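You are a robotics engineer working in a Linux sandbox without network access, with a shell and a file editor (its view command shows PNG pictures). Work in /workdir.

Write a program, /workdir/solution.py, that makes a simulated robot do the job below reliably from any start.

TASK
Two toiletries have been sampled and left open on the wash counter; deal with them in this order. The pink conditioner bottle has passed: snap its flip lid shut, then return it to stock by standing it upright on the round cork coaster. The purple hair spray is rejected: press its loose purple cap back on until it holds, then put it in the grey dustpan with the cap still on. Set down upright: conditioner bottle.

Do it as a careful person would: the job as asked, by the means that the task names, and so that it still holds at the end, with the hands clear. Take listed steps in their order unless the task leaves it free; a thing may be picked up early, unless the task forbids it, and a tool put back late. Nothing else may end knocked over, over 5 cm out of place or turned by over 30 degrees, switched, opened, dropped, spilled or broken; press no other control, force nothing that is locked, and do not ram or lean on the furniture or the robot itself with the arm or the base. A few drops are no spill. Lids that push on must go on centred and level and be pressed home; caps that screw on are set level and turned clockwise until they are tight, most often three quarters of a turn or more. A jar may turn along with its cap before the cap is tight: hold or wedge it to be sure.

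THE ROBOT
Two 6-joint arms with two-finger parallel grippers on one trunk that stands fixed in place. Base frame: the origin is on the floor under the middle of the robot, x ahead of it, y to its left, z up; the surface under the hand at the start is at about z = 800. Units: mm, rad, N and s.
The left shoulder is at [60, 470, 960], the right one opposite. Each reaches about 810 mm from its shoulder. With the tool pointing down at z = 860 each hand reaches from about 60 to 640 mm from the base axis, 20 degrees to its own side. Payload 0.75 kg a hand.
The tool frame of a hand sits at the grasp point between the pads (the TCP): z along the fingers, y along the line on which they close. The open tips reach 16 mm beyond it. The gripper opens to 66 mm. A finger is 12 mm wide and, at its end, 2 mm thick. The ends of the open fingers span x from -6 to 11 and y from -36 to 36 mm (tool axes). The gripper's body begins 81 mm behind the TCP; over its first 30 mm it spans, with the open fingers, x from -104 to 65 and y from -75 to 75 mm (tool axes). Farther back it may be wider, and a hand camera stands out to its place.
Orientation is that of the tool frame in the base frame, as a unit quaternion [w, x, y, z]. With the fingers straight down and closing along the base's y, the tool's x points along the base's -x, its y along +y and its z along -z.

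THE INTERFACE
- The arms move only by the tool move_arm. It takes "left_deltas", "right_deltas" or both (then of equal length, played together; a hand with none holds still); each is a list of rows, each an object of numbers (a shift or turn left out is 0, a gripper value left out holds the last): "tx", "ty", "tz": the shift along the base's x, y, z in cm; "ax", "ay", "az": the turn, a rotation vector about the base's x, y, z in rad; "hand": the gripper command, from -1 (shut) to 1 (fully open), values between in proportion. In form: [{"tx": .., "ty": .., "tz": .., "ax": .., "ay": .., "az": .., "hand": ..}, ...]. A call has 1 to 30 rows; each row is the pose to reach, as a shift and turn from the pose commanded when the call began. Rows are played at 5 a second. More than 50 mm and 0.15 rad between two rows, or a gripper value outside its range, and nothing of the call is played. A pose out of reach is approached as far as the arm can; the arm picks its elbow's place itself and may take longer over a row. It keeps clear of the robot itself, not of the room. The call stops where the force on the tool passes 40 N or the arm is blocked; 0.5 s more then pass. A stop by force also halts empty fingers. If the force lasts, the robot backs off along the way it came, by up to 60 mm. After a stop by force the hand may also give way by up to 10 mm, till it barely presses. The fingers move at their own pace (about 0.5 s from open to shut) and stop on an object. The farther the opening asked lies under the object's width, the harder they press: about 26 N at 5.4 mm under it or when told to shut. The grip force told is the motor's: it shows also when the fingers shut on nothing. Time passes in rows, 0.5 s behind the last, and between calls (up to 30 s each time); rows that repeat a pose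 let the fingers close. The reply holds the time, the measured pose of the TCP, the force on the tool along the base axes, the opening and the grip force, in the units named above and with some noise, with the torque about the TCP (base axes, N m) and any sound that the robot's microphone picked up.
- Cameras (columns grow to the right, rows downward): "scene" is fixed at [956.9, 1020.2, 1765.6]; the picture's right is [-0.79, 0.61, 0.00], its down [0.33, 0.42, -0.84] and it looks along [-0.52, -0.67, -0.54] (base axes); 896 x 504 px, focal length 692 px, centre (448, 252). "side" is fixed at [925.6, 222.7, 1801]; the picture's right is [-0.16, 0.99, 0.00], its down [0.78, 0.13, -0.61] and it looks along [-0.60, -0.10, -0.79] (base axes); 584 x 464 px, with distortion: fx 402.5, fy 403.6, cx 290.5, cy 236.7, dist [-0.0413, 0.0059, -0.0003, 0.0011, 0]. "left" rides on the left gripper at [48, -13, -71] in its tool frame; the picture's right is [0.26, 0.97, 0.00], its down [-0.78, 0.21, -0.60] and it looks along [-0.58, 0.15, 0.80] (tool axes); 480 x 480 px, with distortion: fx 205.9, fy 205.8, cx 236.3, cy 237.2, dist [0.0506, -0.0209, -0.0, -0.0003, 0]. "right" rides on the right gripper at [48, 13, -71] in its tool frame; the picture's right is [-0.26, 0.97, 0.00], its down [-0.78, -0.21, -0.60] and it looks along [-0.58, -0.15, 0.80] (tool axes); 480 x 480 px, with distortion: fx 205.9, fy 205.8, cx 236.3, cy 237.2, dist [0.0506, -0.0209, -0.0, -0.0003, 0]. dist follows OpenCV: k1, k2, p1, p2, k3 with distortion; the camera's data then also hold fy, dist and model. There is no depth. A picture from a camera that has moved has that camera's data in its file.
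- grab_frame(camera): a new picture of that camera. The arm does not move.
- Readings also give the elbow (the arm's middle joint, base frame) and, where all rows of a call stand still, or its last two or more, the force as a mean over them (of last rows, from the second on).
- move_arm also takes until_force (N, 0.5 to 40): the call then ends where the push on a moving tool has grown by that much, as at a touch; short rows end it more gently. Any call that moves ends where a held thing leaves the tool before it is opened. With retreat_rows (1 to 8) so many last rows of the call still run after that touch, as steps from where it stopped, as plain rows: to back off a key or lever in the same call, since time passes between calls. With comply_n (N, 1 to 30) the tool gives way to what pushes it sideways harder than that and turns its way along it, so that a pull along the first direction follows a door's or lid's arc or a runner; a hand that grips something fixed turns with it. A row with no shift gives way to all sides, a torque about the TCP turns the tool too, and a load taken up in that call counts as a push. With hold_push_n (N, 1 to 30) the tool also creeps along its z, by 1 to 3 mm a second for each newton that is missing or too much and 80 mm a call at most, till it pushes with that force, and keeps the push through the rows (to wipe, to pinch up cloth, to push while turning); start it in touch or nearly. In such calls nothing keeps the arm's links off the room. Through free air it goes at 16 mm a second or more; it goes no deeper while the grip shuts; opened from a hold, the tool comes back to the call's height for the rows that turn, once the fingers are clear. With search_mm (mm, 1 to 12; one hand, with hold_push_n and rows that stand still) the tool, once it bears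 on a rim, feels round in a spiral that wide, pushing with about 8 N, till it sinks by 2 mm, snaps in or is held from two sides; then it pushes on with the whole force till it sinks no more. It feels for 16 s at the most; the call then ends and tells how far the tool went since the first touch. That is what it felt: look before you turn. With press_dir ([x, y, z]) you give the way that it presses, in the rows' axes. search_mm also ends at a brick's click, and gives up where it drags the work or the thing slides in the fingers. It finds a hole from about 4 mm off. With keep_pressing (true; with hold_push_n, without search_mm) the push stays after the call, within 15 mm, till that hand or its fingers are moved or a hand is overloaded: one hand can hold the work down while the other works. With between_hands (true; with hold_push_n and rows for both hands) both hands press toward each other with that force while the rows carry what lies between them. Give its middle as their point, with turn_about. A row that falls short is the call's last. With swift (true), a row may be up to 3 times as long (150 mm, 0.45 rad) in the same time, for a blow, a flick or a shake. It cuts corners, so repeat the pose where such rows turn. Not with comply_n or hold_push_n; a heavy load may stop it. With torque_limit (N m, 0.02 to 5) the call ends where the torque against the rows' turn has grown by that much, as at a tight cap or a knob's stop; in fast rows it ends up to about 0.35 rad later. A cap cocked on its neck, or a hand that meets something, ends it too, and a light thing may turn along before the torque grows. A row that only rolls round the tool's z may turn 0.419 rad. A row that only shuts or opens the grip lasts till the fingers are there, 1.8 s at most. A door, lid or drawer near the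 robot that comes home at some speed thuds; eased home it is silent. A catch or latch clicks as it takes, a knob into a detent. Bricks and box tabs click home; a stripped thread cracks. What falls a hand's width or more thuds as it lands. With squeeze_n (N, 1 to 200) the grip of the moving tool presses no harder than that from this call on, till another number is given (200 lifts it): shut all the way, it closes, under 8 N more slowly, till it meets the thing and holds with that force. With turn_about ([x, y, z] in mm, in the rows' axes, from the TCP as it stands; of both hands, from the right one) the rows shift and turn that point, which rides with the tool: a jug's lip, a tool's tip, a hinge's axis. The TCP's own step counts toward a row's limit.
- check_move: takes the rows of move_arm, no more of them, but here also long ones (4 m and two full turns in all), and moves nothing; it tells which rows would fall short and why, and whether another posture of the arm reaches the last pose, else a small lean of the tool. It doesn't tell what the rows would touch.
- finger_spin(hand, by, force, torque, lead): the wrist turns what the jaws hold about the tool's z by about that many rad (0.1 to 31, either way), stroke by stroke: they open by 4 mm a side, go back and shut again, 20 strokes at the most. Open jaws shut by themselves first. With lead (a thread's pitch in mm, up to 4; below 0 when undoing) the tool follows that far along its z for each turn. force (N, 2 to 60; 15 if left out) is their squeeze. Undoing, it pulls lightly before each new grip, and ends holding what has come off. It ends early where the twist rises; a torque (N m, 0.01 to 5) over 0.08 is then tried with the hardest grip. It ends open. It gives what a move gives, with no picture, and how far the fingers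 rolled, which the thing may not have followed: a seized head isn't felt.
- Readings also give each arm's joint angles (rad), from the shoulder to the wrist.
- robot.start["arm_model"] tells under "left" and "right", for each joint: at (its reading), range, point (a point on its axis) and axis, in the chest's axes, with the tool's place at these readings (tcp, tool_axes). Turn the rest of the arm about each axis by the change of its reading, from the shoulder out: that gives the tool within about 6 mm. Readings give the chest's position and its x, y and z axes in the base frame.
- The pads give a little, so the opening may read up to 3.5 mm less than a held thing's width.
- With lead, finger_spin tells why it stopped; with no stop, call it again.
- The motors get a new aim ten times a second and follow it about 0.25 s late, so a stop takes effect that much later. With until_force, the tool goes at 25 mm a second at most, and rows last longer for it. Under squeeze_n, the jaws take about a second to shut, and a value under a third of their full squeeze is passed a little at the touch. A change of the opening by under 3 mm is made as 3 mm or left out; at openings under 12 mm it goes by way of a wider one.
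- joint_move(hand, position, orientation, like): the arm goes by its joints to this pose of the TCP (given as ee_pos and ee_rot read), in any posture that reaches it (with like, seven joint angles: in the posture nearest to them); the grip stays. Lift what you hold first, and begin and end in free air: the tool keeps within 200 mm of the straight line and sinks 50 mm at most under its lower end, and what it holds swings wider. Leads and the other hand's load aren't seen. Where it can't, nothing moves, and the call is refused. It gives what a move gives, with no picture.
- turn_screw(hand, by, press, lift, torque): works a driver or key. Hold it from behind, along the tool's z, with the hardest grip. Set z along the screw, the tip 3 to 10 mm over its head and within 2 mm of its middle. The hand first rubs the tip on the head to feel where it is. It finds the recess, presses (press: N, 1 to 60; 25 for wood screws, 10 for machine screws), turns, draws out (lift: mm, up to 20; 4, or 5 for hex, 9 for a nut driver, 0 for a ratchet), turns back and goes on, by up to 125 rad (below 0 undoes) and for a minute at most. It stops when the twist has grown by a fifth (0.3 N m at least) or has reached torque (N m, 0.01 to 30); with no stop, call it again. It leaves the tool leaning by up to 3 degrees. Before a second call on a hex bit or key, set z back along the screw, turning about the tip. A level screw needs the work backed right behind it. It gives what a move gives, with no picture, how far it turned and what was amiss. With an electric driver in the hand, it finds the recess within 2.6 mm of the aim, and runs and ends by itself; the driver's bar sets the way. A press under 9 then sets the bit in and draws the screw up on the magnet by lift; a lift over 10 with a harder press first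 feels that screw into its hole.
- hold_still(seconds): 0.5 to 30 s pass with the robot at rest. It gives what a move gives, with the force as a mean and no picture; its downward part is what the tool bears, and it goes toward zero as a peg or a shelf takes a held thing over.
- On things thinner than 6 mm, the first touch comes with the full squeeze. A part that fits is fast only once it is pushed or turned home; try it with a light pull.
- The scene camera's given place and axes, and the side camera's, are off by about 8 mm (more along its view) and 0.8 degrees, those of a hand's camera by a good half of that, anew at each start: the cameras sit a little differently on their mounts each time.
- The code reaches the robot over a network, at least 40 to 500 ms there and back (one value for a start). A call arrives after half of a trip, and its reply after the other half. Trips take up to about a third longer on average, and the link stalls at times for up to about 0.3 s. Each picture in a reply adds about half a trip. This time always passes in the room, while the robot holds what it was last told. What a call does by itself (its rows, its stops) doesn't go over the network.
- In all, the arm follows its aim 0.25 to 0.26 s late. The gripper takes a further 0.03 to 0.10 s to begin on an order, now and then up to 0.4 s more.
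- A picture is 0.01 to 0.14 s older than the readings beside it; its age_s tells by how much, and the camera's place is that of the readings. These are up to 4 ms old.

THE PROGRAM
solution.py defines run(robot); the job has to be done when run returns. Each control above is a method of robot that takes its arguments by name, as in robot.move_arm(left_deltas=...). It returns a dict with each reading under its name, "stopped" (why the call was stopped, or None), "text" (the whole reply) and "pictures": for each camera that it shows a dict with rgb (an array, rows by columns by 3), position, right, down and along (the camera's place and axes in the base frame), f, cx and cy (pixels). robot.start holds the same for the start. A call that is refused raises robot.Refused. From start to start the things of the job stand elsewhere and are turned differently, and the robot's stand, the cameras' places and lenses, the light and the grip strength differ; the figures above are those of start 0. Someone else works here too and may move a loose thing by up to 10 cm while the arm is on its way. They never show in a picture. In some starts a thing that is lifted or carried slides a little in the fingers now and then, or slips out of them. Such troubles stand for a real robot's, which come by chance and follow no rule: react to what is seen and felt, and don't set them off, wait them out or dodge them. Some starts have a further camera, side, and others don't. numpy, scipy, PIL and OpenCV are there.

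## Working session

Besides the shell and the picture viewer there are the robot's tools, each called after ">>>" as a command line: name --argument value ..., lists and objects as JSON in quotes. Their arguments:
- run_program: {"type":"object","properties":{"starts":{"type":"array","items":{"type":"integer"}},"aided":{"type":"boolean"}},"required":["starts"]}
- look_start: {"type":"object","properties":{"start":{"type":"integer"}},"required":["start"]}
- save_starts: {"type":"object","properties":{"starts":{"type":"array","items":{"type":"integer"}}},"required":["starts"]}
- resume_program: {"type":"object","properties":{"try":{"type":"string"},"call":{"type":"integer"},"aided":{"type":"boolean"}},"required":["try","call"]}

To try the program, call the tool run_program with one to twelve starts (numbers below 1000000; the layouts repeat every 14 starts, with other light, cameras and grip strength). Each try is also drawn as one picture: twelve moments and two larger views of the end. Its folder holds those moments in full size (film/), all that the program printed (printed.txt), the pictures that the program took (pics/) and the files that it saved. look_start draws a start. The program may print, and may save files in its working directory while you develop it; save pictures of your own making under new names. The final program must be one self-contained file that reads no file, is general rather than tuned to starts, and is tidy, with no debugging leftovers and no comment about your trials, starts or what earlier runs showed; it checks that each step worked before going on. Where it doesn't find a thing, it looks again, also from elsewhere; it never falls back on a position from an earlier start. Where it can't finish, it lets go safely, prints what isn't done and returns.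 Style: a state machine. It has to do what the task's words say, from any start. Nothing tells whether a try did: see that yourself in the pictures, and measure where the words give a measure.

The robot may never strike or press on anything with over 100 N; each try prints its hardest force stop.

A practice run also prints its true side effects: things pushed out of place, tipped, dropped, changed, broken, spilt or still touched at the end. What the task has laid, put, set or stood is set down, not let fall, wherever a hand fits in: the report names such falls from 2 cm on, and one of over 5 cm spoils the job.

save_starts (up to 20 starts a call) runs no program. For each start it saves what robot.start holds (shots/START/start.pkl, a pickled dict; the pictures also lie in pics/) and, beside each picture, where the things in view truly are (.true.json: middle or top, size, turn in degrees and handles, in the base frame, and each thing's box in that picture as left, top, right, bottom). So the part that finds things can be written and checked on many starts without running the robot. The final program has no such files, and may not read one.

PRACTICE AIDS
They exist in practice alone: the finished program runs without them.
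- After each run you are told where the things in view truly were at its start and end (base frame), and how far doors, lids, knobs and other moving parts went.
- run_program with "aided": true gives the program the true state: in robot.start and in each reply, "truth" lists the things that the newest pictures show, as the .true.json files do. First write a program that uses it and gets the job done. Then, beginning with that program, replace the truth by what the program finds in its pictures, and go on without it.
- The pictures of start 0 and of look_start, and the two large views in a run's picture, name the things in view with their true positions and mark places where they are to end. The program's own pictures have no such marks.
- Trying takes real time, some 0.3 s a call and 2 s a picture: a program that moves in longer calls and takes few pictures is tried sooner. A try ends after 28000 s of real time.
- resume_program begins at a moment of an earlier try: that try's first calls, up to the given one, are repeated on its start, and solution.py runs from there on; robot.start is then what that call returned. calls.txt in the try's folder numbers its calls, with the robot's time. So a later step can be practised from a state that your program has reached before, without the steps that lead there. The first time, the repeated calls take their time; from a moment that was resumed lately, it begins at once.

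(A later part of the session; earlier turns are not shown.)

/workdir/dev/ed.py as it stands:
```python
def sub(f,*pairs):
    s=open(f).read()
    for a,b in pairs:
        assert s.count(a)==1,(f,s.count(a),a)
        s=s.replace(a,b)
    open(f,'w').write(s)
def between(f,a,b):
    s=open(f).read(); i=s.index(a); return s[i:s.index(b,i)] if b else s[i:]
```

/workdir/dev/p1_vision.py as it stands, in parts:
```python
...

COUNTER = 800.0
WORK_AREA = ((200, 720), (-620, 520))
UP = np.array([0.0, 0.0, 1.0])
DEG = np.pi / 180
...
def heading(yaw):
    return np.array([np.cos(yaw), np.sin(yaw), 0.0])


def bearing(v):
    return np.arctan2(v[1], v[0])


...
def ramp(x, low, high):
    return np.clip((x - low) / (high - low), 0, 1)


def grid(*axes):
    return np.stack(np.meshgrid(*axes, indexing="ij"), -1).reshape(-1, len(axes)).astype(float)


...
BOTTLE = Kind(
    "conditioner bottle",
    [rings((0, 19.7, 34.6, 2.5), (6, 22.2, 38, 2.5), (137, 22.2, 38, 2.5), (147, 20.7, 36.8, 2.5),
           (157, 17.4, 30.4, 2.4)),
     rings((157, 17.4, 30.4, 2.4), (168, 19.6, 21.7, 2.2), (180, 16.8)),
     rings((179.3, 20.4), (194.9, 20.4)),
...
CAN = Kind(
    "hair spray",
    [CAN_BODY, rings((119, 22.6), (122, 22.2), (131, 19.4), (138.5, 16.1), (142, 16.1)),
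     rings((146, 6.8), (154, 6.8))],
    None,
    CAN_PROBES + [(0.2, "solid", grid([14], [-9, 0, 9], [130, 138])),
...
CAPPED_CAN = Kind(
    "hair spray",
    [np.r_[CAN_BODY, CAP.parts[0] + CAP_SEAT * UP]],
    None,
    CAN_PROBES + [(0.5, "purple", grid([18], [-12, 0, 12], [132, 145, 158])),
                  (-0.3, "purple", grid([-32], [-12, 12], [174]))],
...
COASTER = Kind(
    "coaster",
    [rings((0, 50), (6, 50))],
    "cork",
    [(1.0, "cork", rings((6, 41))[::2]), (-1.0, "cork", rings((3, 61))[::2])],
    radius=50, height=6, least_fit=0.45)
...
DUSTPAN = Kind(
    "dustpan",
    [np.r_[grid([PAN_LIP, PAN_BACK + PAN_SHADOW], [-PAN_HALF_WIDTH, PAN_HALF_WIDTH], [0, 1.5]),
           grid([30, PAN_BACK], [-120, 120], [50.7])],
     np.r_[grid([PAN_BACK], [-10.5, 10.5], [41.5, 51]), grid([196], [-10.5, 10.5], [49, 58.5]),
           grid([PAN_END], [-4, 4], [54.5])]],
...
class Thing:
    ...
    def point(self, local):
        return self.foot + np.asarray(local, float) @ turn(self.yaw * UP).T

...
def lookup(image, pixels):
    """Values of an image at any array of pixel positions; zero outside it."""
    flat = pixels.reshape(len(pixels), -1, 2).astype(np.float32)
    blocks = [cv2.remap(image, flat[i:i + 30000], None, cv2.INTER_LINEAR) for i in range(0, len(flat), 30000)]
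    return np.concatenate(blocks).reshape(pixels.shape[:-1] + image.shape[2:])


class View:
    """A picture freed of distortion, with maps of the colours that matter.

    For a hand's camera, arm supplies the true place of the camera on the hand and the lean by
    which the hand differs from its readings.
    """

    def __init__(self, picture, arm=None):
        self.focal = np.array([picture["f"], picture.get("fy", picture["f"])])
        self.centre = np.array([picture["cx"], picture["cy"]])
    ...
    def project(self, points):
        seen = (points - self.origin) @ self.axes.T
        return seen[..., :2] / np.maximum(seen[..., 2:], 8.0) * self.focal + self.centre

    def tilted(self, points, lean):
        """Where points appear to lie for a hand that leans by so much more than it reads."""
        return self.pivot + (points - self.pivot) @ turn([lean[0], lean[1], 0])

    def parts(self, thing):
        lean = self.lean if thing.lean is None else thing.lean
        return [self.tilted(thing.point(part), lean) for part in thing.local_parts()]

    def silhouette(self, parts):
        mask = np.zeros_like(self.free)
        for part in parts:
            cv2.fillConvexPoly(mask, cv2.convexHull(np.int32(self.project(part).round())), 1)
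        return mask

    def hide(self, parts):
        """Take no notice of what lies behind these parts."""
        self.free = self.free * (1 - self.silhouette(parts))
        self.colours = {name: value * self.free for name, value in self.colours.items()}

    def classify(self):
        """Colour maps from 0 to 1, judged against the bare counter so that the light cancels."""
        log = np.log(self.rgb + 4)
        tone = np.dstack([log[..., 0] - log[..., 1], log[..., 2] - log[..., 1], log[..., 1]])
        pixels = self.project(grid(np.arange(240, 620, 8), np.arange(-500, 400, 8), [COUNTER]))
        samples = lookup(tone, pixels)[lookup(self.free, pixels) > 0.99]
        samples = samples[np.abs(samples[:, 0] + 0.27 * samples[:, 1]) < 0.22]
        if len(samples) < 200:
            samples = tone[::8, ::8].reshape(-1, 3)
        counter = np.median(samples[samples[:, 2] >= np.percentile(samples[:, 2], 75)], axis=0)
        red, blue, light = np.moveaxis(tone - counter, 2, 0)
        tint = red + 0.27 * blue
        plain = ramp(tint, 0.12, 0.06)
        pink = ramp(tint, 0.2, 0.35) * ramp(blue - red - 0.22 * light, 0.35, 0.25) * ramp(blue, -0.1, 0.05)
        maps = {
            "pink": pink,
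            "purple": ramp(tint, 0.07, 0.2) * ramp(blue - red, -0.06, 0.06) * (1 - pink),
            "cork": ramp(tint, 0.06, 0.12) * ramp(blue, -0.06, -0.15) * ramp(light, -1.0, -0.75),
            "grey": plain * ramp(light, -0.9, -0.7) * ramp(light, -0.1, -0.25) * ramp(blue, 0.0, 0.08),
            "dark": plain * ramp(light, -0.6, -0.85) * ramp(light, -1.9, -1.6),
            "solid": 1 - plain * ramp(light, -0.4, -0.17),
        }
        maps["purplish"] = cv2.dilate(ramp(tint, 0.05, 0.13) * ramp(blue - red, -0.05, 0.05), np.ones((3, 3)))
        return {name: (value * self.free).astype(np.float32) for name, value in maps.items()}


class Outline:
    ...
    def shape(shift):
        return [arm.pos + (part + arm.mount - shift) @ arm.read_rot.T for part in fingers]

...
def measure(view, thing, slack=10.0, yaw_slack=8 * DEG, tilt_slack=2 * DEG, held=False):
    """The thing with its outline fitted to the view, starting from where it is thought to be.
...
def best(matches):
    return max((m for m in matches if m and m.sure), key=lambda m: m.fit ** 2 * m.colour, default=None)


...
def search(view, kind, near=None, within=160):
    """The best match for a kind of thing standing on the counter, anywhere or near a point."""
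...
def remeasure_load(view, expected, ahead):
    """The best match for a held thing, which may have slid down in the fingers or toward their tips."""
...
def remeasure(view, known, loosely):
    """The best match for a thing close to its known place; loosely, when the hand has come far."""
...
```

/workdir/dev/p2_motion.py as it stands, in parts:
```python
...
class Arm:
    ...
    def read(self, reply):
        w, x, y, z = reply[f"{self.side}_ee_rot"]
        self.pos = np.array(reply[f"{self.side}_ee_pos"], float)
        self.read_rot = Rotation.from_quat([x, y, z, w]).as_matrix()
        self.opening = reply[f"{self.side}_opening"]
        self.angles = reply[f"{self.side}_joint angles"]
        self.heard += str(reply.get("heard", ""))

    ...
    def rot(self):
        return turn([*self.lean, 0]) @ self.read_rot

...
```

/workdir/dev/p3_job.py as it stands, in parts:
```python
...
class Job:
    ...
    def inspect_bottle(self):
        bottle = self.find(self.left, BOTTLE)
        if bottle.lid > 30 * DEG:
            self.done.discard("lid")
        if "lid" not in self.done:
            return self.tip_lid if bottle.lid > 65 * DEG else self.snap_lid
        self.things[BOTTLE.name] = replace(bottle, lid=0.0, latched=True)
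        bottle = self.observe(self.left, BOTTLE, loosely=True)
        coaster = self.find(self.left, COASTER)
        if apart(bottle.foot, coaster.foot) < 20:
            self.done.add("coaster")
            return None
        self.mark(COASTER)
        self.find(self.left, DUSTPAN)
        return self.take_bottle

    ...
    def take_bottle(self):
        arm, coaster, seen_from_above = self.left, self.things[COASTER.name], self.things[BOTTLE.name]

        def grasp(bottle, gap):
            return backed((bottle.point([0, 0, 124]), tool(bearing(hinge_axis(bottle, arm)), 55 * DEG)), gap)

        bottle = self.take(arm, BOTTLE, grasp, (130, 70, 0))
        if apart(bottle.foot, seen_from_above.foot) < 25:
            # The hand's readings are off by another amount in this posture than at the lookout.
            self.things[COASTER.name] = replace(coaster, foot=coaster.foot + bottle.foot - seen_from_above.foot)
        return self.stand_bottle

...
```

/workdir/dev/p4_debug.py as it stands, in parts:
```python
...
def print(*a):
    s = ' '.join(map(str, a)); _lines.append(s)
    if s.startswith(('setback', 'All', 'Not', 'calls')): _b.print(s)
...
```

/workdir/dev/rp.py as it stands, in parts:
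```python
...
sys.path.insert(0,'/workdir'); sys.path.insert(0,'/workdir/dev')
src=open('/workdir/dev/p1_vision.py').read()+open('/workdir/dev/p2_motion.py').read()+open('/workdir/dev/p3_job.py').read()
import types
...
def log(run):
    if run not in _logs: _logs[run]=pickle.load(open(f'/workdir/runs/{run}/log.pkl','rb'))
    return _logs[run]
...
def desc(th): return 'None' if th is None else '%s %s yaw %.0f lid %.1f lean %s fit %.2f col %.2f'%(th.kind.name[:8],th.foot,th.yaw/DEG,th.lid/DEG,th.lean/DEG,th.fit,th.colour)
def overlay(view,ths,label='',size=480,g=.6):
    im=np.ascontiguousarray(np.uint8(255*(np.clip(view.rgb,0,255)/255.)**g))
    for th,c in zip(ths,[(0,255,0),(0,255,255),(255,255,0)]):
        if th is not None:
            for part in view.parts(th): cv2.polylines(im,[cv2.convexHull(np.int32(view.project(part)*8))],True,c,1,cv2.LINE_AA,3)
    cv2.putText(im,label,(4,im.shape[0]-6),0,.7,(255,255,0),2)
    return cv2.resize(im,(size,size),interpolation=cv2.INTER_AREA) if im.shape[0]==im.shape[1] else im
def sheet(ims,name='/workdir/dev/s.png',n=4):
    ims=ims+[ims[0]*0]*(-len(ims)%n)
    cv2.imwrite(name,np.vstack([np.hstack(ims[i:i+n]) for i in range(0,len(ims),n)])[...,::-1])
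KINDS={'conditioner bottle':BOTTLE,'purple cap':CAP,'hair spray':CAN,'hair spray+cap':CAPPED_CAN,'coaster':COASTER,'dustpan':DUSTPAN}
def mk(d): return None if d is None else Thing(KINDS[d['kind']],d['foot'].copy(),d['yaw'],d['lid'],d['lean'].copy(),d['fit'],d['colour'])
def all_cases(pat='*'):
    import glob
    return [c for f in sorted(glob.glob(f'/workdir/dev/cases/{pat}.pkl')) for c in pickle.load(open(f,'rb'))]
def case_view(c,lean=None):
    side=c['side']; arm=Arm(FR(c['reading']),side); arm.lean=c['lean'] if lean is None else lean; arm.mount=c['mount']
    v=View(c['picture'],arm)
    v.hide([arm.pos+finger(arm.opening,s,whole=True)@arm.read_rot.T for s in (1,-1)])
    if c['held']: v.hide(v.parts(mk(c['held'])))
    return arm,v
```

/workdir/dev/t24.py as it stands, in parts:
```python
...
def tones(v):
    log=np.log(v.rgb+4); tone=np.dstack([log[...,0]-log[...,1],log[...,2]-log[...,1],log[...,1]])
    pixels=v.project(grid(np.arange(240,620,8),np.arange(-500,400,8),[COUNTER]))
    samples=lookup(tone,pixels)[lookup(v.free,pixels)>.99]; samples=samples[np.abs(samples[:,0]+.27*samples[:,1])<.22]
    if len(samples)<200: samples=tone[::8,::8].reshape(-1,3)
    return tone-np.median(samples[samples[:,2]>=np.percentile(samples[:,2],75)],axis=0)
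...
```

View /workdir/dev/s.png

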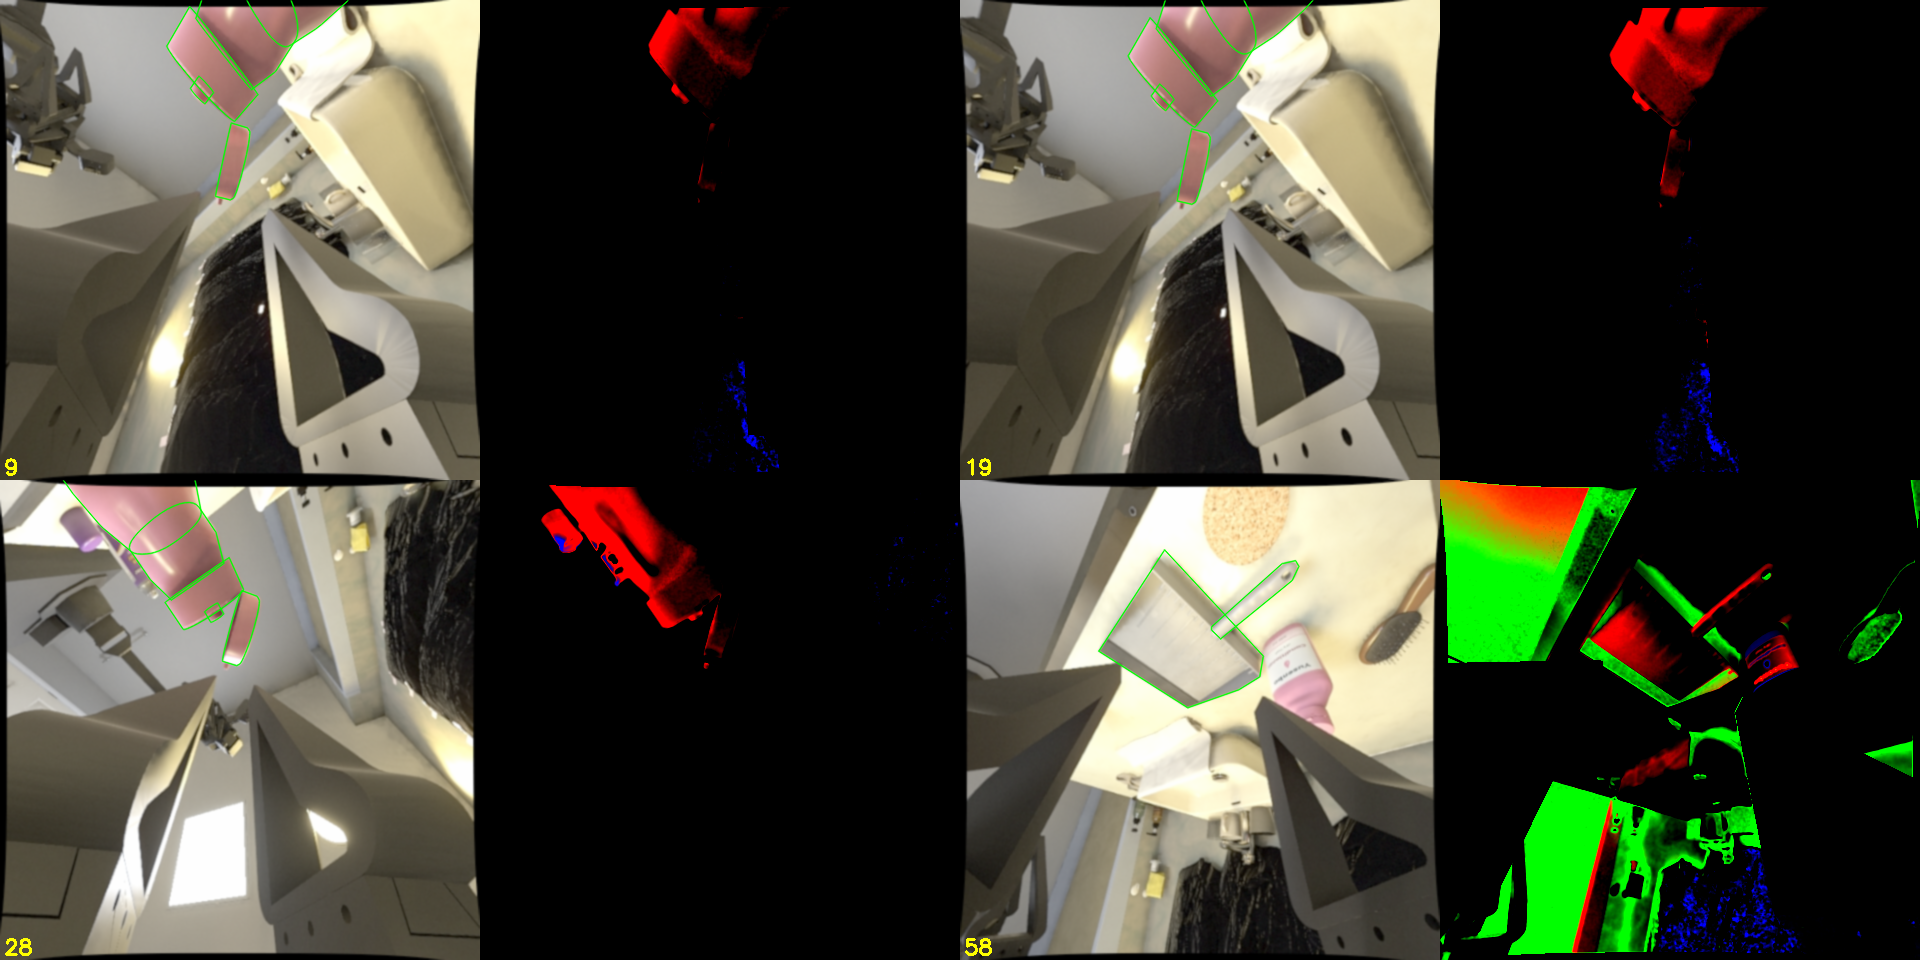

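```bash
cd /workdir/dev; cat > t37.py <<'E'
from rp import *
from collections import defaultdict
R=defaultdict(list)
for c in all_cases('0[12]*'):
    if c['run']<'016' : continue
    if not(c['state'].startswith('inspect') or c['state']=='tip_lid'): continue
    p=c['picture']; rgb=np.asarray(p['rgb'])[...,:3].astype(np.float32)
    arm,v=case_view(c); 
    px=v.project(grid(np.arange(240,620,8),np.arange(-500,400,8),[COUNTER])); s=lookup(v.rgb,px)[lookup(v.free,px)>.99]
    if len(s)<200: continue
    l=np.log(s+4); t=np.c_[l[:,0]-l[:,1],l[:,2]-l[:,1],l[:,1]]; k=np.abs(t[:,0]+.27*t[:,1])<.22; s=s[k]; t=t[k]
    top=t[:,2]>=np.percentile(t[:,2],75)
    ok=(s.max(1)<245)&(t[:,2]>np.median(t[top,2])-.6)
    R[c['run'],c['side'],c['state'][:7]].append([*np.median(s[top],0),*100*np.median(t[top],0)[:2],100*(s.max(1)>248).mean(),*(100*np.median(t[ok],0)[:2] if ok.sum()>5 else [0,0]),ok.sum()])
rows=[(k,np.median(v,0)) for k,v in R.items()]
rows.sort(key=lambda r:-r[1][:3].sum())
for k,v in rows[:14]+rows[14:-6:6]+rows[-6:]: print('%-44s'%(k,),v.round().astype(int))
E
python3 t37.py
```

```text
('021_start3011', 'left', 'tip_lid')         [255 255 219   0 -16  55   7 -30  48]
('021_start3011', 'left', 'inspect')         [255 255 207   0 -20  41   5 -16 934]
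('018_start106', 'left', 'tip_lid')          [249 245 203   1 -19  16   6 -24 293]
('018_start106', 'left', 'inspect')          [ 253  248  192    1  -25   24    6  -29 1440]
('017_start8', 'left', 'tip_lid')            [245 232 187   4 -21   0  10 -27 376]
('021_start3004', 'left', 'tip_lid')         [244 233 187   6 -22   0  10 -27 387]
('020_start2002', 'left', 'tip_lid')         [243 227 183   4 -21   8   7 -29 267]
('017_start8', 'left', 'inspect')            [ 245  232  174    5  -29   13    9  -33 2108]
('016_start3', 'left', 'tip_lid')            [254 226 154  11 -38  26  12 -23 318]
('016_start5', 'left', 'tip_lid')            [244 219 159  10 -32   7  14 -33 118]
('021_start3001', 'right', 'inspect')        [ 245  221  154    9  -35    8    9  -34 2033]
('018_start101', 'left', 'tip_lid')          [245 224 148  10 -40   4   8 -32 174]
('021_start3004', 'left', 'inspect')         [ 235  218  162    8  -29    0   10  -31 3184]
('021_start3009', 'left', 'inspect')         [ 233  219  161    6  -30    0    7  -35 2476]
('020_start2002', 'left', 'inspect')         [ 235  217  159    6  -31    4    7  -30 1856]
('018_start100', 'left', 'tip_lid')          [225 204 158   8 -25   0   9 -26 282]
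('017_start9', 'left', 'inspect')            [ 236  205  142   14  -37    3   14  -37 2036]
('018_start105', 'left', 'tip_lid')          [219 201 152   8 -27   0   9 -27 508]
('017_start11', 'left', 'inspect')           [ 222  201  141    9  -34    0   10  -36 2216]
('021_start3009', 'left', 'tip_lid')         [215 197 135   8 -35   0   8 -27 430]
('018_start105', 'left', 'inspect')          [ 211  190  134    9  -34    0   10  -34 2970]
('020_start2006', 'left', 'tip_lid')         [211 188 116  11 -47   0  11 -47 149]
('018_start107', 'right', 'inspect')         [ 200  172  119   15  -38    0   15  -36 2395]
('021_start3004', 'right', 'inspect')        [ 200  171  111   15  -44    0   15  -43 2542]
('017_start8', 'right', 'inspect')           [ 193  167  111   14  -41    0   14  -40 2775]
('021_start3001', 'left', 'inspect')         [ 179  163  121    9  -31    0   10  -31 2474]
('018_start103', 'right', 'inspect')         [ 176  160  109    9  -35    0    9  -36 2513]
('016_start2', 'right', 'inspect')           [ 170  152  107   11  -35    0   11  -35 2708]
('021_start3008', 'left', 'inspect')         [ 167  152  105    8  -36    0    8  -35 2160]
('021_start3005', 'right', 'inspect')        [ 164  153  107    7  -36    0    7  -34 2506]
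('018_start104', 'left', 'tip_lid')          [176 150  90  16 -49   0  16 -46 240]
('021_start3008', 'left', 'tip_lid')         [157 145 111   7 -25   0   8 -29 394]
('018_start102', 'right', 'inspect')         [ 159  145  104    9  -37    0    9  -35 2448]
('018_start104', 'left', 'inspect')          [ 162  141   93   13  -40    0   14  -39 2008]
```

```bash
cd /workdir/dev; cat > t38.py <<'E'
from rp import *
for c in all_cases('021_start3011'):
    if c['n'] in (7,9,19,28):
        g=mk(c['got']); arm,v=case_view(c,g.lean)
        log=np.log(v.rgb+4); tone = np.dstack([log[..., 0] - log[..., 1], log[..., 2] - log[..., 1], log[..., 1]])
        pixels = v.project(grid(np.arange(240, 620, 8), np.arange(-500, 400, 8), [COUNTER]))
        samples = lookup(tone, pixels)[lookup(v.free, pixels) > 0.99]; n0=len(samples)
        samples = samples[np.abs(samples[:, 0] + 0.27 * samples[:, 1]) < 0.22]; n1=len(samples)
        if len(samples) < 200: samples = tone[::8, ::8].reshape(-1, 3)
        counter = np.median(samples[samples[:, 2] >= np.percentile(samples[:, 2], 75)], axis=0)
        m=v.silhouette(v.parts(g)[-1:])>0
        print(c['n'],n0,n1,counter*100,np.median(v.rgb[m],0),100*np.median(tone[m],0))
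E
python3 t38.py
```

```text
7 1029 467 [ -0.  -26.  555.6] [140.1  77.7  67.9] [ 56.2 -12.4 440.3]
9 263 219 [ -0.   -0.3 555.6] [139.   79.7  68. ] [ 56.4 -13.6 442.7]
19 315 228 [ -0.   -5.2 555.6] [128.4  73.   62.6] [ 56.9 -13.4 434.4]
28 611 256 [  0.   -1.5 555.6] [138.7  82.5  71.1] [ 52.6 -10.7 446. ]
```

```bash
cd /workdir/dev; cat t25.py; python3 - <<'E'
from ed import *
sub('p1_vision.py',
("""        log = np.log(self.rgb + 4)
""","""        log = np.log(unclipped(self.rgb) + 4)
"""),
("""class View:
""","""def unclipped(rgb):
    \"\"\"The picture with its overexposed parts continued in the creamy colour of the counter.\"\"\"
    red, green, blue = np.moveaxis(rgb, 2, 0)
    green = green + ramp(green, 244, 253) * np.maximum(1.35 * blue - green, 0)
    red = red + ramp(red, 244, 253) * np.maximum(1.07 * green - red, 0)
    return np.dstack([red, green, blue])


class View:
"""))
E
cat > t39.py <<'E'
# exposure / colour cast augmentation: lookout searches and close re-measurements
from rp import *
from collections import defaultdict
from multiprocessing import Pool
cv2.setNumThreads(1)
AUG={'plain':(None,[1,1,1]),'bright':(300,[1,1,1]),'glare':(350,[1,1,1]),'dim':(100,[1,1,1]),'blue':(230,[.93,1,1.12]),'warm':(230,[1.08,1,.9])}
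def aug(c,name):
    level,cast=AUG[name]
    if level is None: return c
    rgb=np.asarray(c['picture']['rgb'])[...,:3].astype(np.float32)
    g=level/LEVEL[c['run'],c['side']]
    rng=np.random.default_rng(0)
    return dict(c,picture=dict(c['picture'],rgb=np.clip(rgb*g*cast+rng.normal(size=rgb.shape)*1.5,0,255).astype(np.uint8)))
def one(a):
    c,name=a; g=mk(c['got']); arm,v=case_view(aug(c,name),g.lean if not c['state'].startswith('inspect') else None)
    key=lambda t: v.tilted(t.foot+t.kind.height*.7*UP,t.lean)
    if c['state'].startswith('inspect'):
        if g.kind in (COASTER,DUSTPAN):
            for o in c['others'].values():
                if KINDS[o['kind']].height>100: v.hide(v.parts(replace(mk(o),lean=None)))
        kinds=[CAN,CAPPED_CAN] if g.kind in (CAN,CAPPED_CAN) else [g.kind]
        r=best(search(v,k,g.foot,190) for k in kinds)
    else:
        if g.kind is BOTTLE and c['state'] in('take_bottle','stand_bottle'): g=replace(g,lid=0,latched=True)
        r=remeasure(v,g,False) if c['what']=='see' else remeasure_load(v,g,heading(bearing(arm.rot[:,2])))
    bad=r is None or r.kind is not g.kind or np.linalg.norm(key(r)-key(g))>(15 if c['state'].startswith('inspect') else 6)
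    if bad and VERBOSE: print(name,c['run'],c['n'],c['state'],desc(g),'->',desc(r))
    return (c['state'][:7] if c['state'].startswith('inspect') else 'close',c['got']['kind'],name),(bad,r.fit if r else 0,r.colour if r else 0)
A=all_cases(sys.argv[1]); VERBOSE=len(sys.argv)>4
LEVEL=defaultdict(list)
for c in A:
    if c['state'].startswith('inspect'):
        arm,v=case_view(c); px=v.project(grid(np.arange(240,620,8),np.arange(-500,400,8),[COUNTER])); s=lookup(v.rgb,px)[lookup(v.free,px)>.99]
        LEVEL[c['run'],c['side']].append(np.percentile(s[:,1],87))
LEVEL={k:np.median(v) for k,v in LEVEL.items()}
C=[c for c in A if c['what']!='LOST' and (c['run'],c['side']) in LEVEL][::int(sys.argv[2])]
R=defaultdict(list)
with Pool(2) as p:
    for k,o in p.map(one,[(c,n) for c in C for n in sys.argv[3].split(',')],4): R[k].append(o)
for k,v in sorted(R.items()):
    v=np.array(v); ok=v[v[:,0]==0]; print('%-52s'%(k,),'%3d bad %2d'%(len(v),v[:,0].sum()),*(('fit',np.percentile(ok[:,1],[0,10,50])*100,'col',np.percentile(ok[:,2],[0,10,50])*100) if len(ok) else ()))
E
time python3 t39.py '021*' 5 plain,bright,glare,dim,blue,warm
```

```text
# lookout searches on logged views
from rp import *
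import time,sys
from collections import defaultdict
R=defaultdict(list)
for c in all_cases(sys.argv[1] if len(sys.argv)>1 else '*'):
    if not c['state'].startswith('inspect') or c['what']!='see' or not c['true']: continue
    arm,v=case_view(c); k=KINDS[c['got']['kind']]
    if k in (COASTER,DUSTPAN):
        for o in c['others'].values():
            o=mk(o)
            if o.kind.height>100: v.hide(v.parts(replace(o,lean=None)))
    kinds=(CAN,CAPPED_CAN) if k.name=='hair spray' else (k,)
    t=time.time(); f=best(search(v,kk,c['true']['foot']+[30,30,0],190) for kk in kinds); f=f and best([f,measure(v,f)]); t=time.time()-t
    e=f and f.foot-c['true']['foot']
    bad=f is None or np.hypot(*e[:2])>22 or f.kind is not k or f.fit<k.least_fit+.15
    if f and k is BOTTLE: bad|=abs(np.sin(f.yaw-c['true']['yaw']))>.17 or abs(f.lid-c['true']['lid'])>12*DEG
    if f: R[k.name].append((f.fit,f.colour,t))
    if bad: print(c['run'],c['n'],desc(f),'err',e,c['true'].get('yaw',0)/DEG,c['true'].get('lid',0)/DEG)
np.set_printoptions(precision=2)
for k,v in R.items(): print(k,len(v),np.min(v,0),np.median(v,0))
('close', 'conditioner bottle', 'blue')               45 bad  0 fit [72.1 76.5 80.2] col [62.3 79.2 92.5]
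('close', 'conditioner bottle', 'bright')             45 bad  0 fit [63.5 75.3 80.2] col [69.  82.1 97. ]
('close', 'conditioner bottle', 'dim')                45 bad  0 fit [70.3 76.4 79. ] col [68.6 77.2 92.5]
('close', 'conditioner bottle', 'glare')              45 bad  1 fit [58.1 67.9 80. ] col [73.9 80.6 94.5]
('close', 'conditioner bottle', 'plain')              45 bad  0 fit [72.6 76.8 79.9] col [70.1 78.8 93.9]
('close', 'conditioner bottle', 'warm')               45 bad  0 fit [72.4 76.5 80.2] col [72.3 82.3 96.7]
('close', 'hair spray', 'blue')                       12 bad  1 fit [70.7 74.6 76.9] col [79.5 81.4 92.6]
('close', 'hair spray', 'bright')                     12 bad  1 fit [65.5 67.7 71.9] col [76.5 81.6 90.6]
('close', 'hair spray', 'dim')                        12 bad  1 fit [70.5 72.1 76.2] col [79.3 81.4 95.4]
('close', 'hair spray', 'glare')                      12 bad  1 fit [61.2 62.5 67.5] col [57.1 74.9 85.1]
('close', 'hair spray', 'plain')                      12 bad  1 fit [70.8 73.3 76.9] col [79.4 81.4 93.5]
('close', 'hair spray', 'warm')                       12 bad  1 fit [72.2 73.6 76.4] col [73.8 74.9 94.4]
('close', 'hair spray+cap', 'blue')                   20 bad  0 fit [73.6 75.8 80.2] col [76.7 81.1 93.7]
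('close', 'hair spray+cap', 'bright')                 20 bad  0 fit [72.7 75.6 78.9] col [76.5 81.  93.5]
('close', 'hair spray+cap', 'dim')                    20 bad  0 fit [72.3 75.  78.4] col [76.2 80.  93.3]
('close', 'hair spray+cap', 'glare')                  20 bad  0 fit [69.1 75.6 78.5] col [72.8 80.  93.9]
('close', 'hair spray+cap', 'plain')                  20 bad  0 fit [72.9 74.4 79.8] col [76.5 80.5 94.6]
('close', 'hair spray+cap', 'warm')                   20 bad  0 fit [73.7 75.7 79.4] col [76.7 79.8 92.9]
('close', 'purple cap', 'blue')                       24 bad  0 fit [75.4 78.7 83.8] col [69.2 76.6 90.7]
('close', 'purple cap', 'bright')                     24 bad  1 fit [67.7 75.2 83.3] col [50.8 76.9 89.2]
('close', 'purple cap', 'dim')                        24 bad  0 fit [76.5 79.6 82.8] col [75.2 87.2 92. ]
('close', 'purple cap', 'glare')                      24 bad  1 fit [67.7 75.  83.5] col [37.1 76.9 87.1]
('close', 'purple cap', 'plain')                      24 bad  0 fit [78.2 79.1 83.5] col [77.9 85.3 91.8]
('close', 'purple cap', 'warm')                       24 bad  0 fit [60.3 74.6 83.2] col [42.9 60.7 84.7]
('inspect', 'coaster', 'blue')                         5 bad  0 fit [82.4 83.  84.8] col [63.5 68.5 87.1]
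('inspect', 'coaster', 'bright')                       5 bad  2 fit [71.5 71.8 73.1] col [35.6 35.9 37.1]
('inspect', 'coaster', 'dim')                          5 bad  0 fit [82.1 82.7 84.4] col [64.1 68.5 88.4]
('inspect', 'coaster', 'glare')                        5 bad  4 fit [68.3 68.3 68.3] col [41.2 41.2 41.2]
('inspect', 'coaster', 'plain')                        5 bad  0 fit [79.5 80.7 84.9] col [63.1 63.3 87.5]
('inspect', 'coaster', 'warm')                         5 bad  0 fit [74.2 77.9 83.9] col [36.1 52.2 80.9]
('inspect', 'conditioner bottle', 'blue')             14 bad  0 fit [74.6 75.5 79.8] col [59.1 80.2 87.6]
('inspect', 'conditioner bottle', 'bright')           14 bad  0 fit [65.4 66.6 75. ] col [83.5 86.7 89.4]
('inspect', 'conditioner bottle', 'dim')              14 bad  0 fit [72.9 74.4 79. ] col [76.2 82.1 87.5]
('inspect', 'conditioner bottle', 'glare')            14 bad  1 fit [60.  60.8 67.6] col [72.  74.9 83.2]
('inspect', 'conditioner bottle', 'plain')            14 bad  0 fit [74.  75.8 79.7] col [73.8 83.1 87.8]
('inspect', 'conditioner bottle', 'warm')             14 bad  0 fit [76.5 76.6 79.7] col [85.9 87.6 90.7]
('inspect', 'dustpan', 'blue')                        10 bad  0 fit [69.7 74.5 77.1] col [75.9 91.5 97.8]
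('inspect', 'dustpan', 'bright')                      10 bad  2 fit [77.4 79.7 81.2] col [48.6 62.3 73.6]
('inspect', 'dustpan', 'dim')                         10 bad  0 fit [69.9 73.8 77.1] col [92.7 94.4 97.4]
('inspect', 'dustpan', 'glare')                       10 bad  2 fit [78.  78.6 81.3] col [47.5 62.  73.4]
('inspect', 'dustpan', 'plain')                       10 bad  0 fit [69.2 74.9 77.2] col [95.5 96.1 98.7]
('inspect', 'dustpan', 'warm')                        10 bad  5 fit [76.  76.5 79.1] col [63.2 65.5 81.2]
('inspect', 'hair spray', 'blue')                      1 bad  0 fit [82.6 82.6 82.6] col [81. 81. 81.]
('inspect', 'hair spray', 'bright')                    1 bad  0 fit [81.8 81.8 81.8] col [77.3 77.3 77.3]
('inspect', 'hair spray', 'dim')                       1 bad  0 fit [81.8 81.8 81.8] col [80.8 80.8 80.8]
('inspect', 'hair spray', 'glare')                     1 bad  0 fit [78.5 78.5 78.5] col [74.8 74.8 74.8]
('inspect', 'hair spray', 'plain')                     1 bad  0 fit [82.6 82.6 82.6] col [82.1 82.1 82.1]
('inspect', 'hair spray', 'warm')                      1 bad  0 fit [82.2 82.2 82.2] col [81.5 81.5 81.5]
('inspect', 'hair spray+cap', 'blue')                  3 bad  0 fit [82.2 82.4 83. ] col [70.6 73.5 84.9]
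('inspect', 'hair spray+cap', 'bright')                3 bad  0 fit [75.4 77.  83.1] col [67.4 71.3 86.6]
('inspect', 'hair spray+cap', 'dim')                   3 bad  0 fit [81.8 82.1 83.3] col [70.4 73.3 84.8]
('inspect', 'hair spray+cap', 'glare')                 3 bad  0 fit [74.2 75.8 82. ] col [67.4 69.5 78.2]
('inspect', 'hair spray+cap', 'plain')                 3 bad  0 fit [82.  82.3 83.5] col [70.7 73.2 83.4]
('inspect', 'hair spray+cap', 'warm')                  3 bad  0 fit [82.6 82.7 82.9] col [62.2 68.3 92.9]
real	1m6.020s
user	2m4.535s
sys	0m2.324s
```

```bash
cd /workdir/dev; cat > t40.py <<'E'
from rp import *
src=open('t39.py').read().split('C=[c for')[0].replace("sys.argv[1]","'021*'"); exec(src)
ims=[]
for run,kind,name in [('021_start3011','coaster','plain'),('021_start3000','coaster','bright'),('021_start3005','coaster','glare'),('021_start3000','dustpan','warm'),('021_start3011','dustpan','plain'),('021_start3005','dustpan','bright')]:
    c=next(c for c in A if c['run']==run and c['got']['kind']==kind); g=mk(c['got']); arm,v=case_view(aug(c,name),g.lean)
    m=measure(v,g); print(run,name,desc(m))
    ims.append(overlay(v,[],name,g=1))
    ims.append(np.uint8(255*(np.dstack([v.colours['cork']]*3) if kind=='coaster' else np.dstack([v.colours['grey'],v.colours['dark'],v.colours['solid']]))))
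    for w,col,pts in g.kind.probes:
        print('   ',w,col,np.percentile(lookup(v.rgb,v.project(v.tilted(g.point(pts),g.lean))[None])[0],[25,50,75],axis=0).round().tolist())
sheet(ims)
E
python3 t40.py
```

```text
021_start3011 plain coaster [289.9 126.8 792.1] yaw 0 lid 0.0 lean [ 2.7 -2. ] fit 0.66 col 0.24
    1.0 cork [[251.0, 205.0, 124.0], [252.0, 212.0, 133.0], [253.0, 220.0, 139.0]]
    -1.0 cork [[254.0, 253.0, 198.0], [255.0, 255.0, 219.0], [255.0, 255.0, 241.0]]
021_start3000 bright coaster [355.8 174.8 799.1] yaw 0 lid 0.0 lean [-0.5 -1.6] fit 0.60 col 0.09
    1.0 cork [[254.0, 208.0, 106.0], [255.0, 219.0, 115.0], [255.0, 225.0, 119.0]]
    -1.0 cork [[255.0, 255.0, 187.0], [255.0, 255.0, 210.0], [255.0, 255.0, 217.0]]
021_start3005 glare coaster [348.  167.4 800.4] yaw 0 lid 0.0 lean [ 1.7 -1.7] fit 0.51 col 0.00
    1.0 cork [[255.0, 247.0, 134.0], [255.0, 252.0, 142.0], [255.0, 255.0, 147.0]]
    -1.0 cork [[255.0, 255.0, 240.0], [255.0, 255.0, 251.0], [255.0, 255.0, 255.0]]
021_start3000 warm dustpan [423.6 -14.5 797.7] yaw 91 lid 0.0 lean [-0.7 -1.3] fit 0.69 col 0.10
    0.6 grey [[186.0, 152.0, 100.0], [199.0, 166.0, 111.0], [208.0, 177.0, 122.0]]
    0.4 dark [[75.0, 61.0, 37.0], [77.0, 64.0, 42.0], [83.0, 68.0, 46.0]]
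    0.2 solid [[199.0, 171.0, 124.0], [207.0, 178.0, 129.0], [212.0, 182.0, 131.0]]
    -0.4 solid [[237.0, 194.0, 111.0], [254.0, 208.0, 119.0], [255.0, 234.0, 140.0]]
021_start3011 plain dustpan [370.6 -67.9 798. ] yaw 91 lid 0.0 lean [ 2.8 -2.7] fit 0.76 col 0.90
    0.6 grey [[200.0, 191.0, 164.0], [203.0, 194.0, 170.0], [213.0, 200.0, 175.0]]
    0.4 dark [[89.0, 80.0, 66.0], [92.0, 84.0, 68.0], [95.0, 86.0, 70.0]]
    0.2 solid [[227.0, 216.0, 189.0], [236.0, 225.0, 192.0], [243.0, 232.0, 195.0]]
    -0.4 solid [[255.0, 254.0, 213.0], [255.0, 255.0, 218.0], [255.0, 255.0, 221.0]]
021_start3005 bright dustpan [421.5 -19.9 797. ] yaw 90 lid 0.0 lean [ 1.9 -2. ] fit 0.74 col 0.49
    0.6 grey [[245.0, 220.0, 164.0], [255.0, 236.0, 181.0], [255.0, 249.0, 196.0]]
    0.4 dark [[101.0, 89.0, 62.0], [105.0, 94.0, 70.0], [108.0, 97.0, 77.0]]
    0.2 solid [[243.0, 228.0, 188.0], [250.0, 240.0, 195.0], [255.0, 250.0, 202.0]]
    -0.4 solid [[255.0, 255.0, 209.0], [255.0, 255.0, 221.0], [255.0, 255.0, 234.0]]
```

View /workdir/dev/s.png

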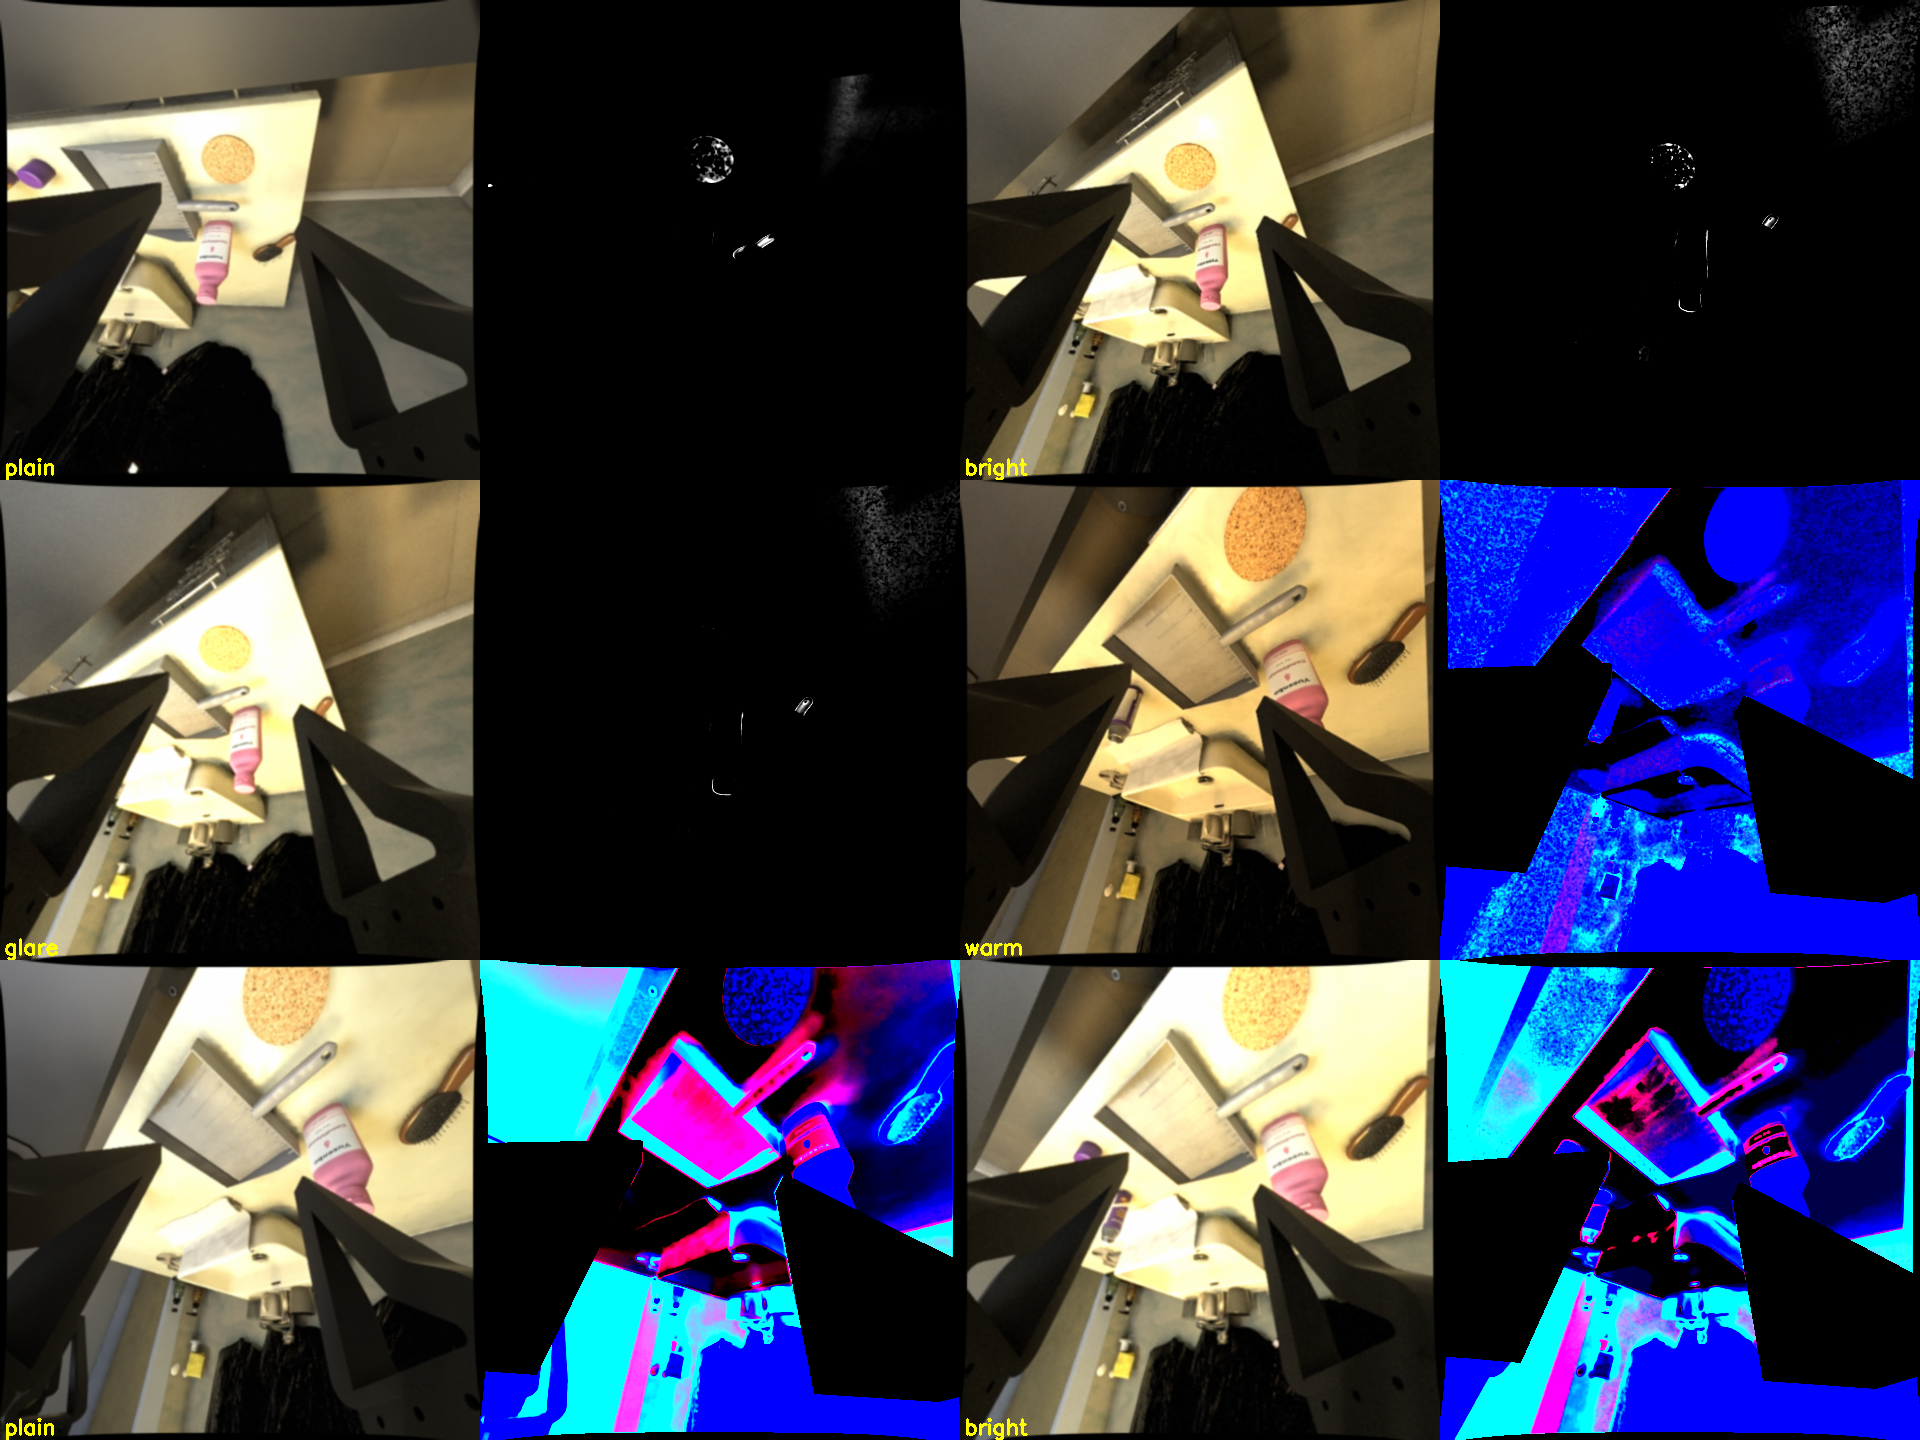

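```bash
cd /workdir/dev; python3 - <<'E'
from ed import *
sub('p1_vision.py',(between('p1_vision.py','def unclipped(rgb):','class View:'),''))
old=between('p1_vision.py','    def classify(self):','        plain = ramp(tint')
new='''    def tones(self):
        """Red, blue and lightness as logarithms, against the bare counter so that the light cancels.

        The counter's colour is taken where it is not overexposed, and is continued where it is.
        """
        log = np.log(self.rgb + 4)
        tone = np.dstack([log[..., 0] - log[..., 1], log[..., 2] - log[..., 1], log[..., 1]])
        burnt = ramp(self.rgb, 244, 253)
        pixels = self.project(grid(np.arange(240, 620, 8), np.arange(-500, 400, 8), [COUNTER]))
        samples = lookup(tone, pixels)
        bare = (lookup(self.free, pixels) > 0.99) & (np.abs(samples[:, 0] + 0.27 * samples[:, 1]) < 0.22)
        if bare.sum() < 200:
            pixels = grid(np.arange(0, log.shape[1], 8), np.arange(0, log.shape[0], 8))
        else:
            pixels = pixels[bare]
        samples = lookup(tone, pixels)[lookup(burnt, pixels).max(1) == 0]
        brightest = samples[np.argsort(-samples[:, 2])[:max(len(samples) // 4, 40)]]
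        tone[..., :2] -= np.median(brightest, axis=0)[:2] if len(brightest) == 40 or len(samples) > 40 else CREAM

        tone += (burnt[..., 1] * np.maximum(tone[..., 1], 0))[..., None] * [-1, -1, 1]
        tone[..., 0] -= burnt[..., 0] * np.minimum(tone[..., 0], 0)
        tone[..., 2] -= np.percentile(lookup(tone, pixels)[:, 2], 87)
        return np.moveaxis(tone, 2, 0)

    def classify(self):
        """Colour maps from 0 to 1."""
        red, blue, light = self.tones()
        tint = red + 0.27 * blue
'''
sub('p1_vision.py',(old,new),
('"cork": ramp(tint, 0.06, 0.12) * ramp(blue, -0.06, -0.15) * ramp(light, -1.0, -0.75),',
 '"cork": (np.maximum(ramp(tint, 0.06, 0.12), ramp(self.rgb[..., 0], 240, 250))\n                     * ramp(blue, -0.06, -0.15) * ramp(light, -1.0, -0.75)),'),
("COUNTER = 800.0\n","COUNTER = 800.0\nCREAM = (0.09, -0.33)\n"))
E
cat > t41.py <<'E'
from rp import *
src=open('t39.py').read().split('C=[c for')[0].replace("sys.argv[1]","'021*'"); exec(src)
def est(v):
    log = np.log(v.rgb + 4); tone = np.dstack([log[..., 0] - log[..., 1], log[..., 2] - log[..., 1], log[..., 1]])
    px = v.project(grid(np.arange(240, 620, 8), np.arange(-500, 400, 8), [COUNTER])); s=lookup(tone,px)
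    bare=(lookup(v.free, px) > 0.99) & (np.abs(s[:, 0] + 0.27 * s[:, 1]) < 0.22)
    if bare.sum()<200: return None
    s=s[bare]; ok=lookup(v.rgb,px)[bare].max(1)<244; u=s[ok]; top=np.percentile(s[:,2],87)
    if len(u)<40: return None
    b=u[np.argsort(-u[:,2])[:max(len(u)//4,40)]]
    h=u[np.argsort(-u[:,2])[:max(len(u)//2,40)]]
    f=lambda t:[np.median(t[:,0]+.27*t[:,1])]
    return np.array([[*f(b),np.median(b[:,1])],[*f(b),np.percentile(b[:,1],30)],[*f(h),np.percentile(h[:,1],30)],[*f(b),np.percentile(b[:,1],15)]])
R=defaultdict(list)
for c in [c for c in A if c['run']!='021_start3011'][::4]:
    ref=est(case_view(aug(c,'dim'))[1])
    if ref is None: continue
    for name in ('dim','bright','glare'):
        e=est(case_view(aug(c,name))[1])
        if e is not None: R[c['state'][:7]=='inspect',name].append(e-ref[0])
for k,v in sorted(R.items()):
    v=np.array(v)*100; print(k,len(v),'tint',np.percentile(v[:,0,0],[2,50,98]),np.percentile(v[:,2,0],[2,50,98]),'blue',*[np.percentile(v[:,i,1],[2,50,98]) for i in range(4)])
E
python3 t41.py
```

```text
(False, 'bright') 107 tint [-2.   1.1  3.2] [-1.5  1.4  3.3] blue [-10.8   7.5  20.1] [-16.8   3.9  19.1] [-16.9   2.7  13.6] [-25.5  -3.5  14.4]
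(False, 'dim') 107 tint [0. 0. 0.] [-1.3  0.2  1. ] blue [0. 0. 0.] [-10.   -2.4  -0.9] [-15.3  -3.1   0.3] [-16.7  -4.3  -1.7]
(False, 'glare') 107 tint [-2.   1.   2.8] [-1.1  1.1  4. ] blue [-10.7   8.7  20.4] [-17.4   3.7  16.1] [-20.1   3.2  14.1] [-23.1  -1.2  12.9]
(True, 'bright') 43 tint [0.2 1.3 3.2] [0.9 1.8 3.8] blue [ 1.5 11.3 16.2] [-1.5  7.  12.8] [-5.3  7.8 11.6] [-5.4  2.9 10.6]
(True, 'dim') 43 tint [0. 0. 0.] [-0.8 -0.1  0.6] blue [0. 0. 0.] [-6.3 -2.8 -1.3] [-8.9 -4.2 -2.1] [-9.9 -5.8 -3.2]
(True, 'glare') 43 tint [-1.8  1.2  2.8] [0.1 1.8 4.5] blue [ 1.3 11.3 16.2] [-6.4  8.  13.3] [-11.2   4.   12.1] [-12.9   2.8  11.4]
```

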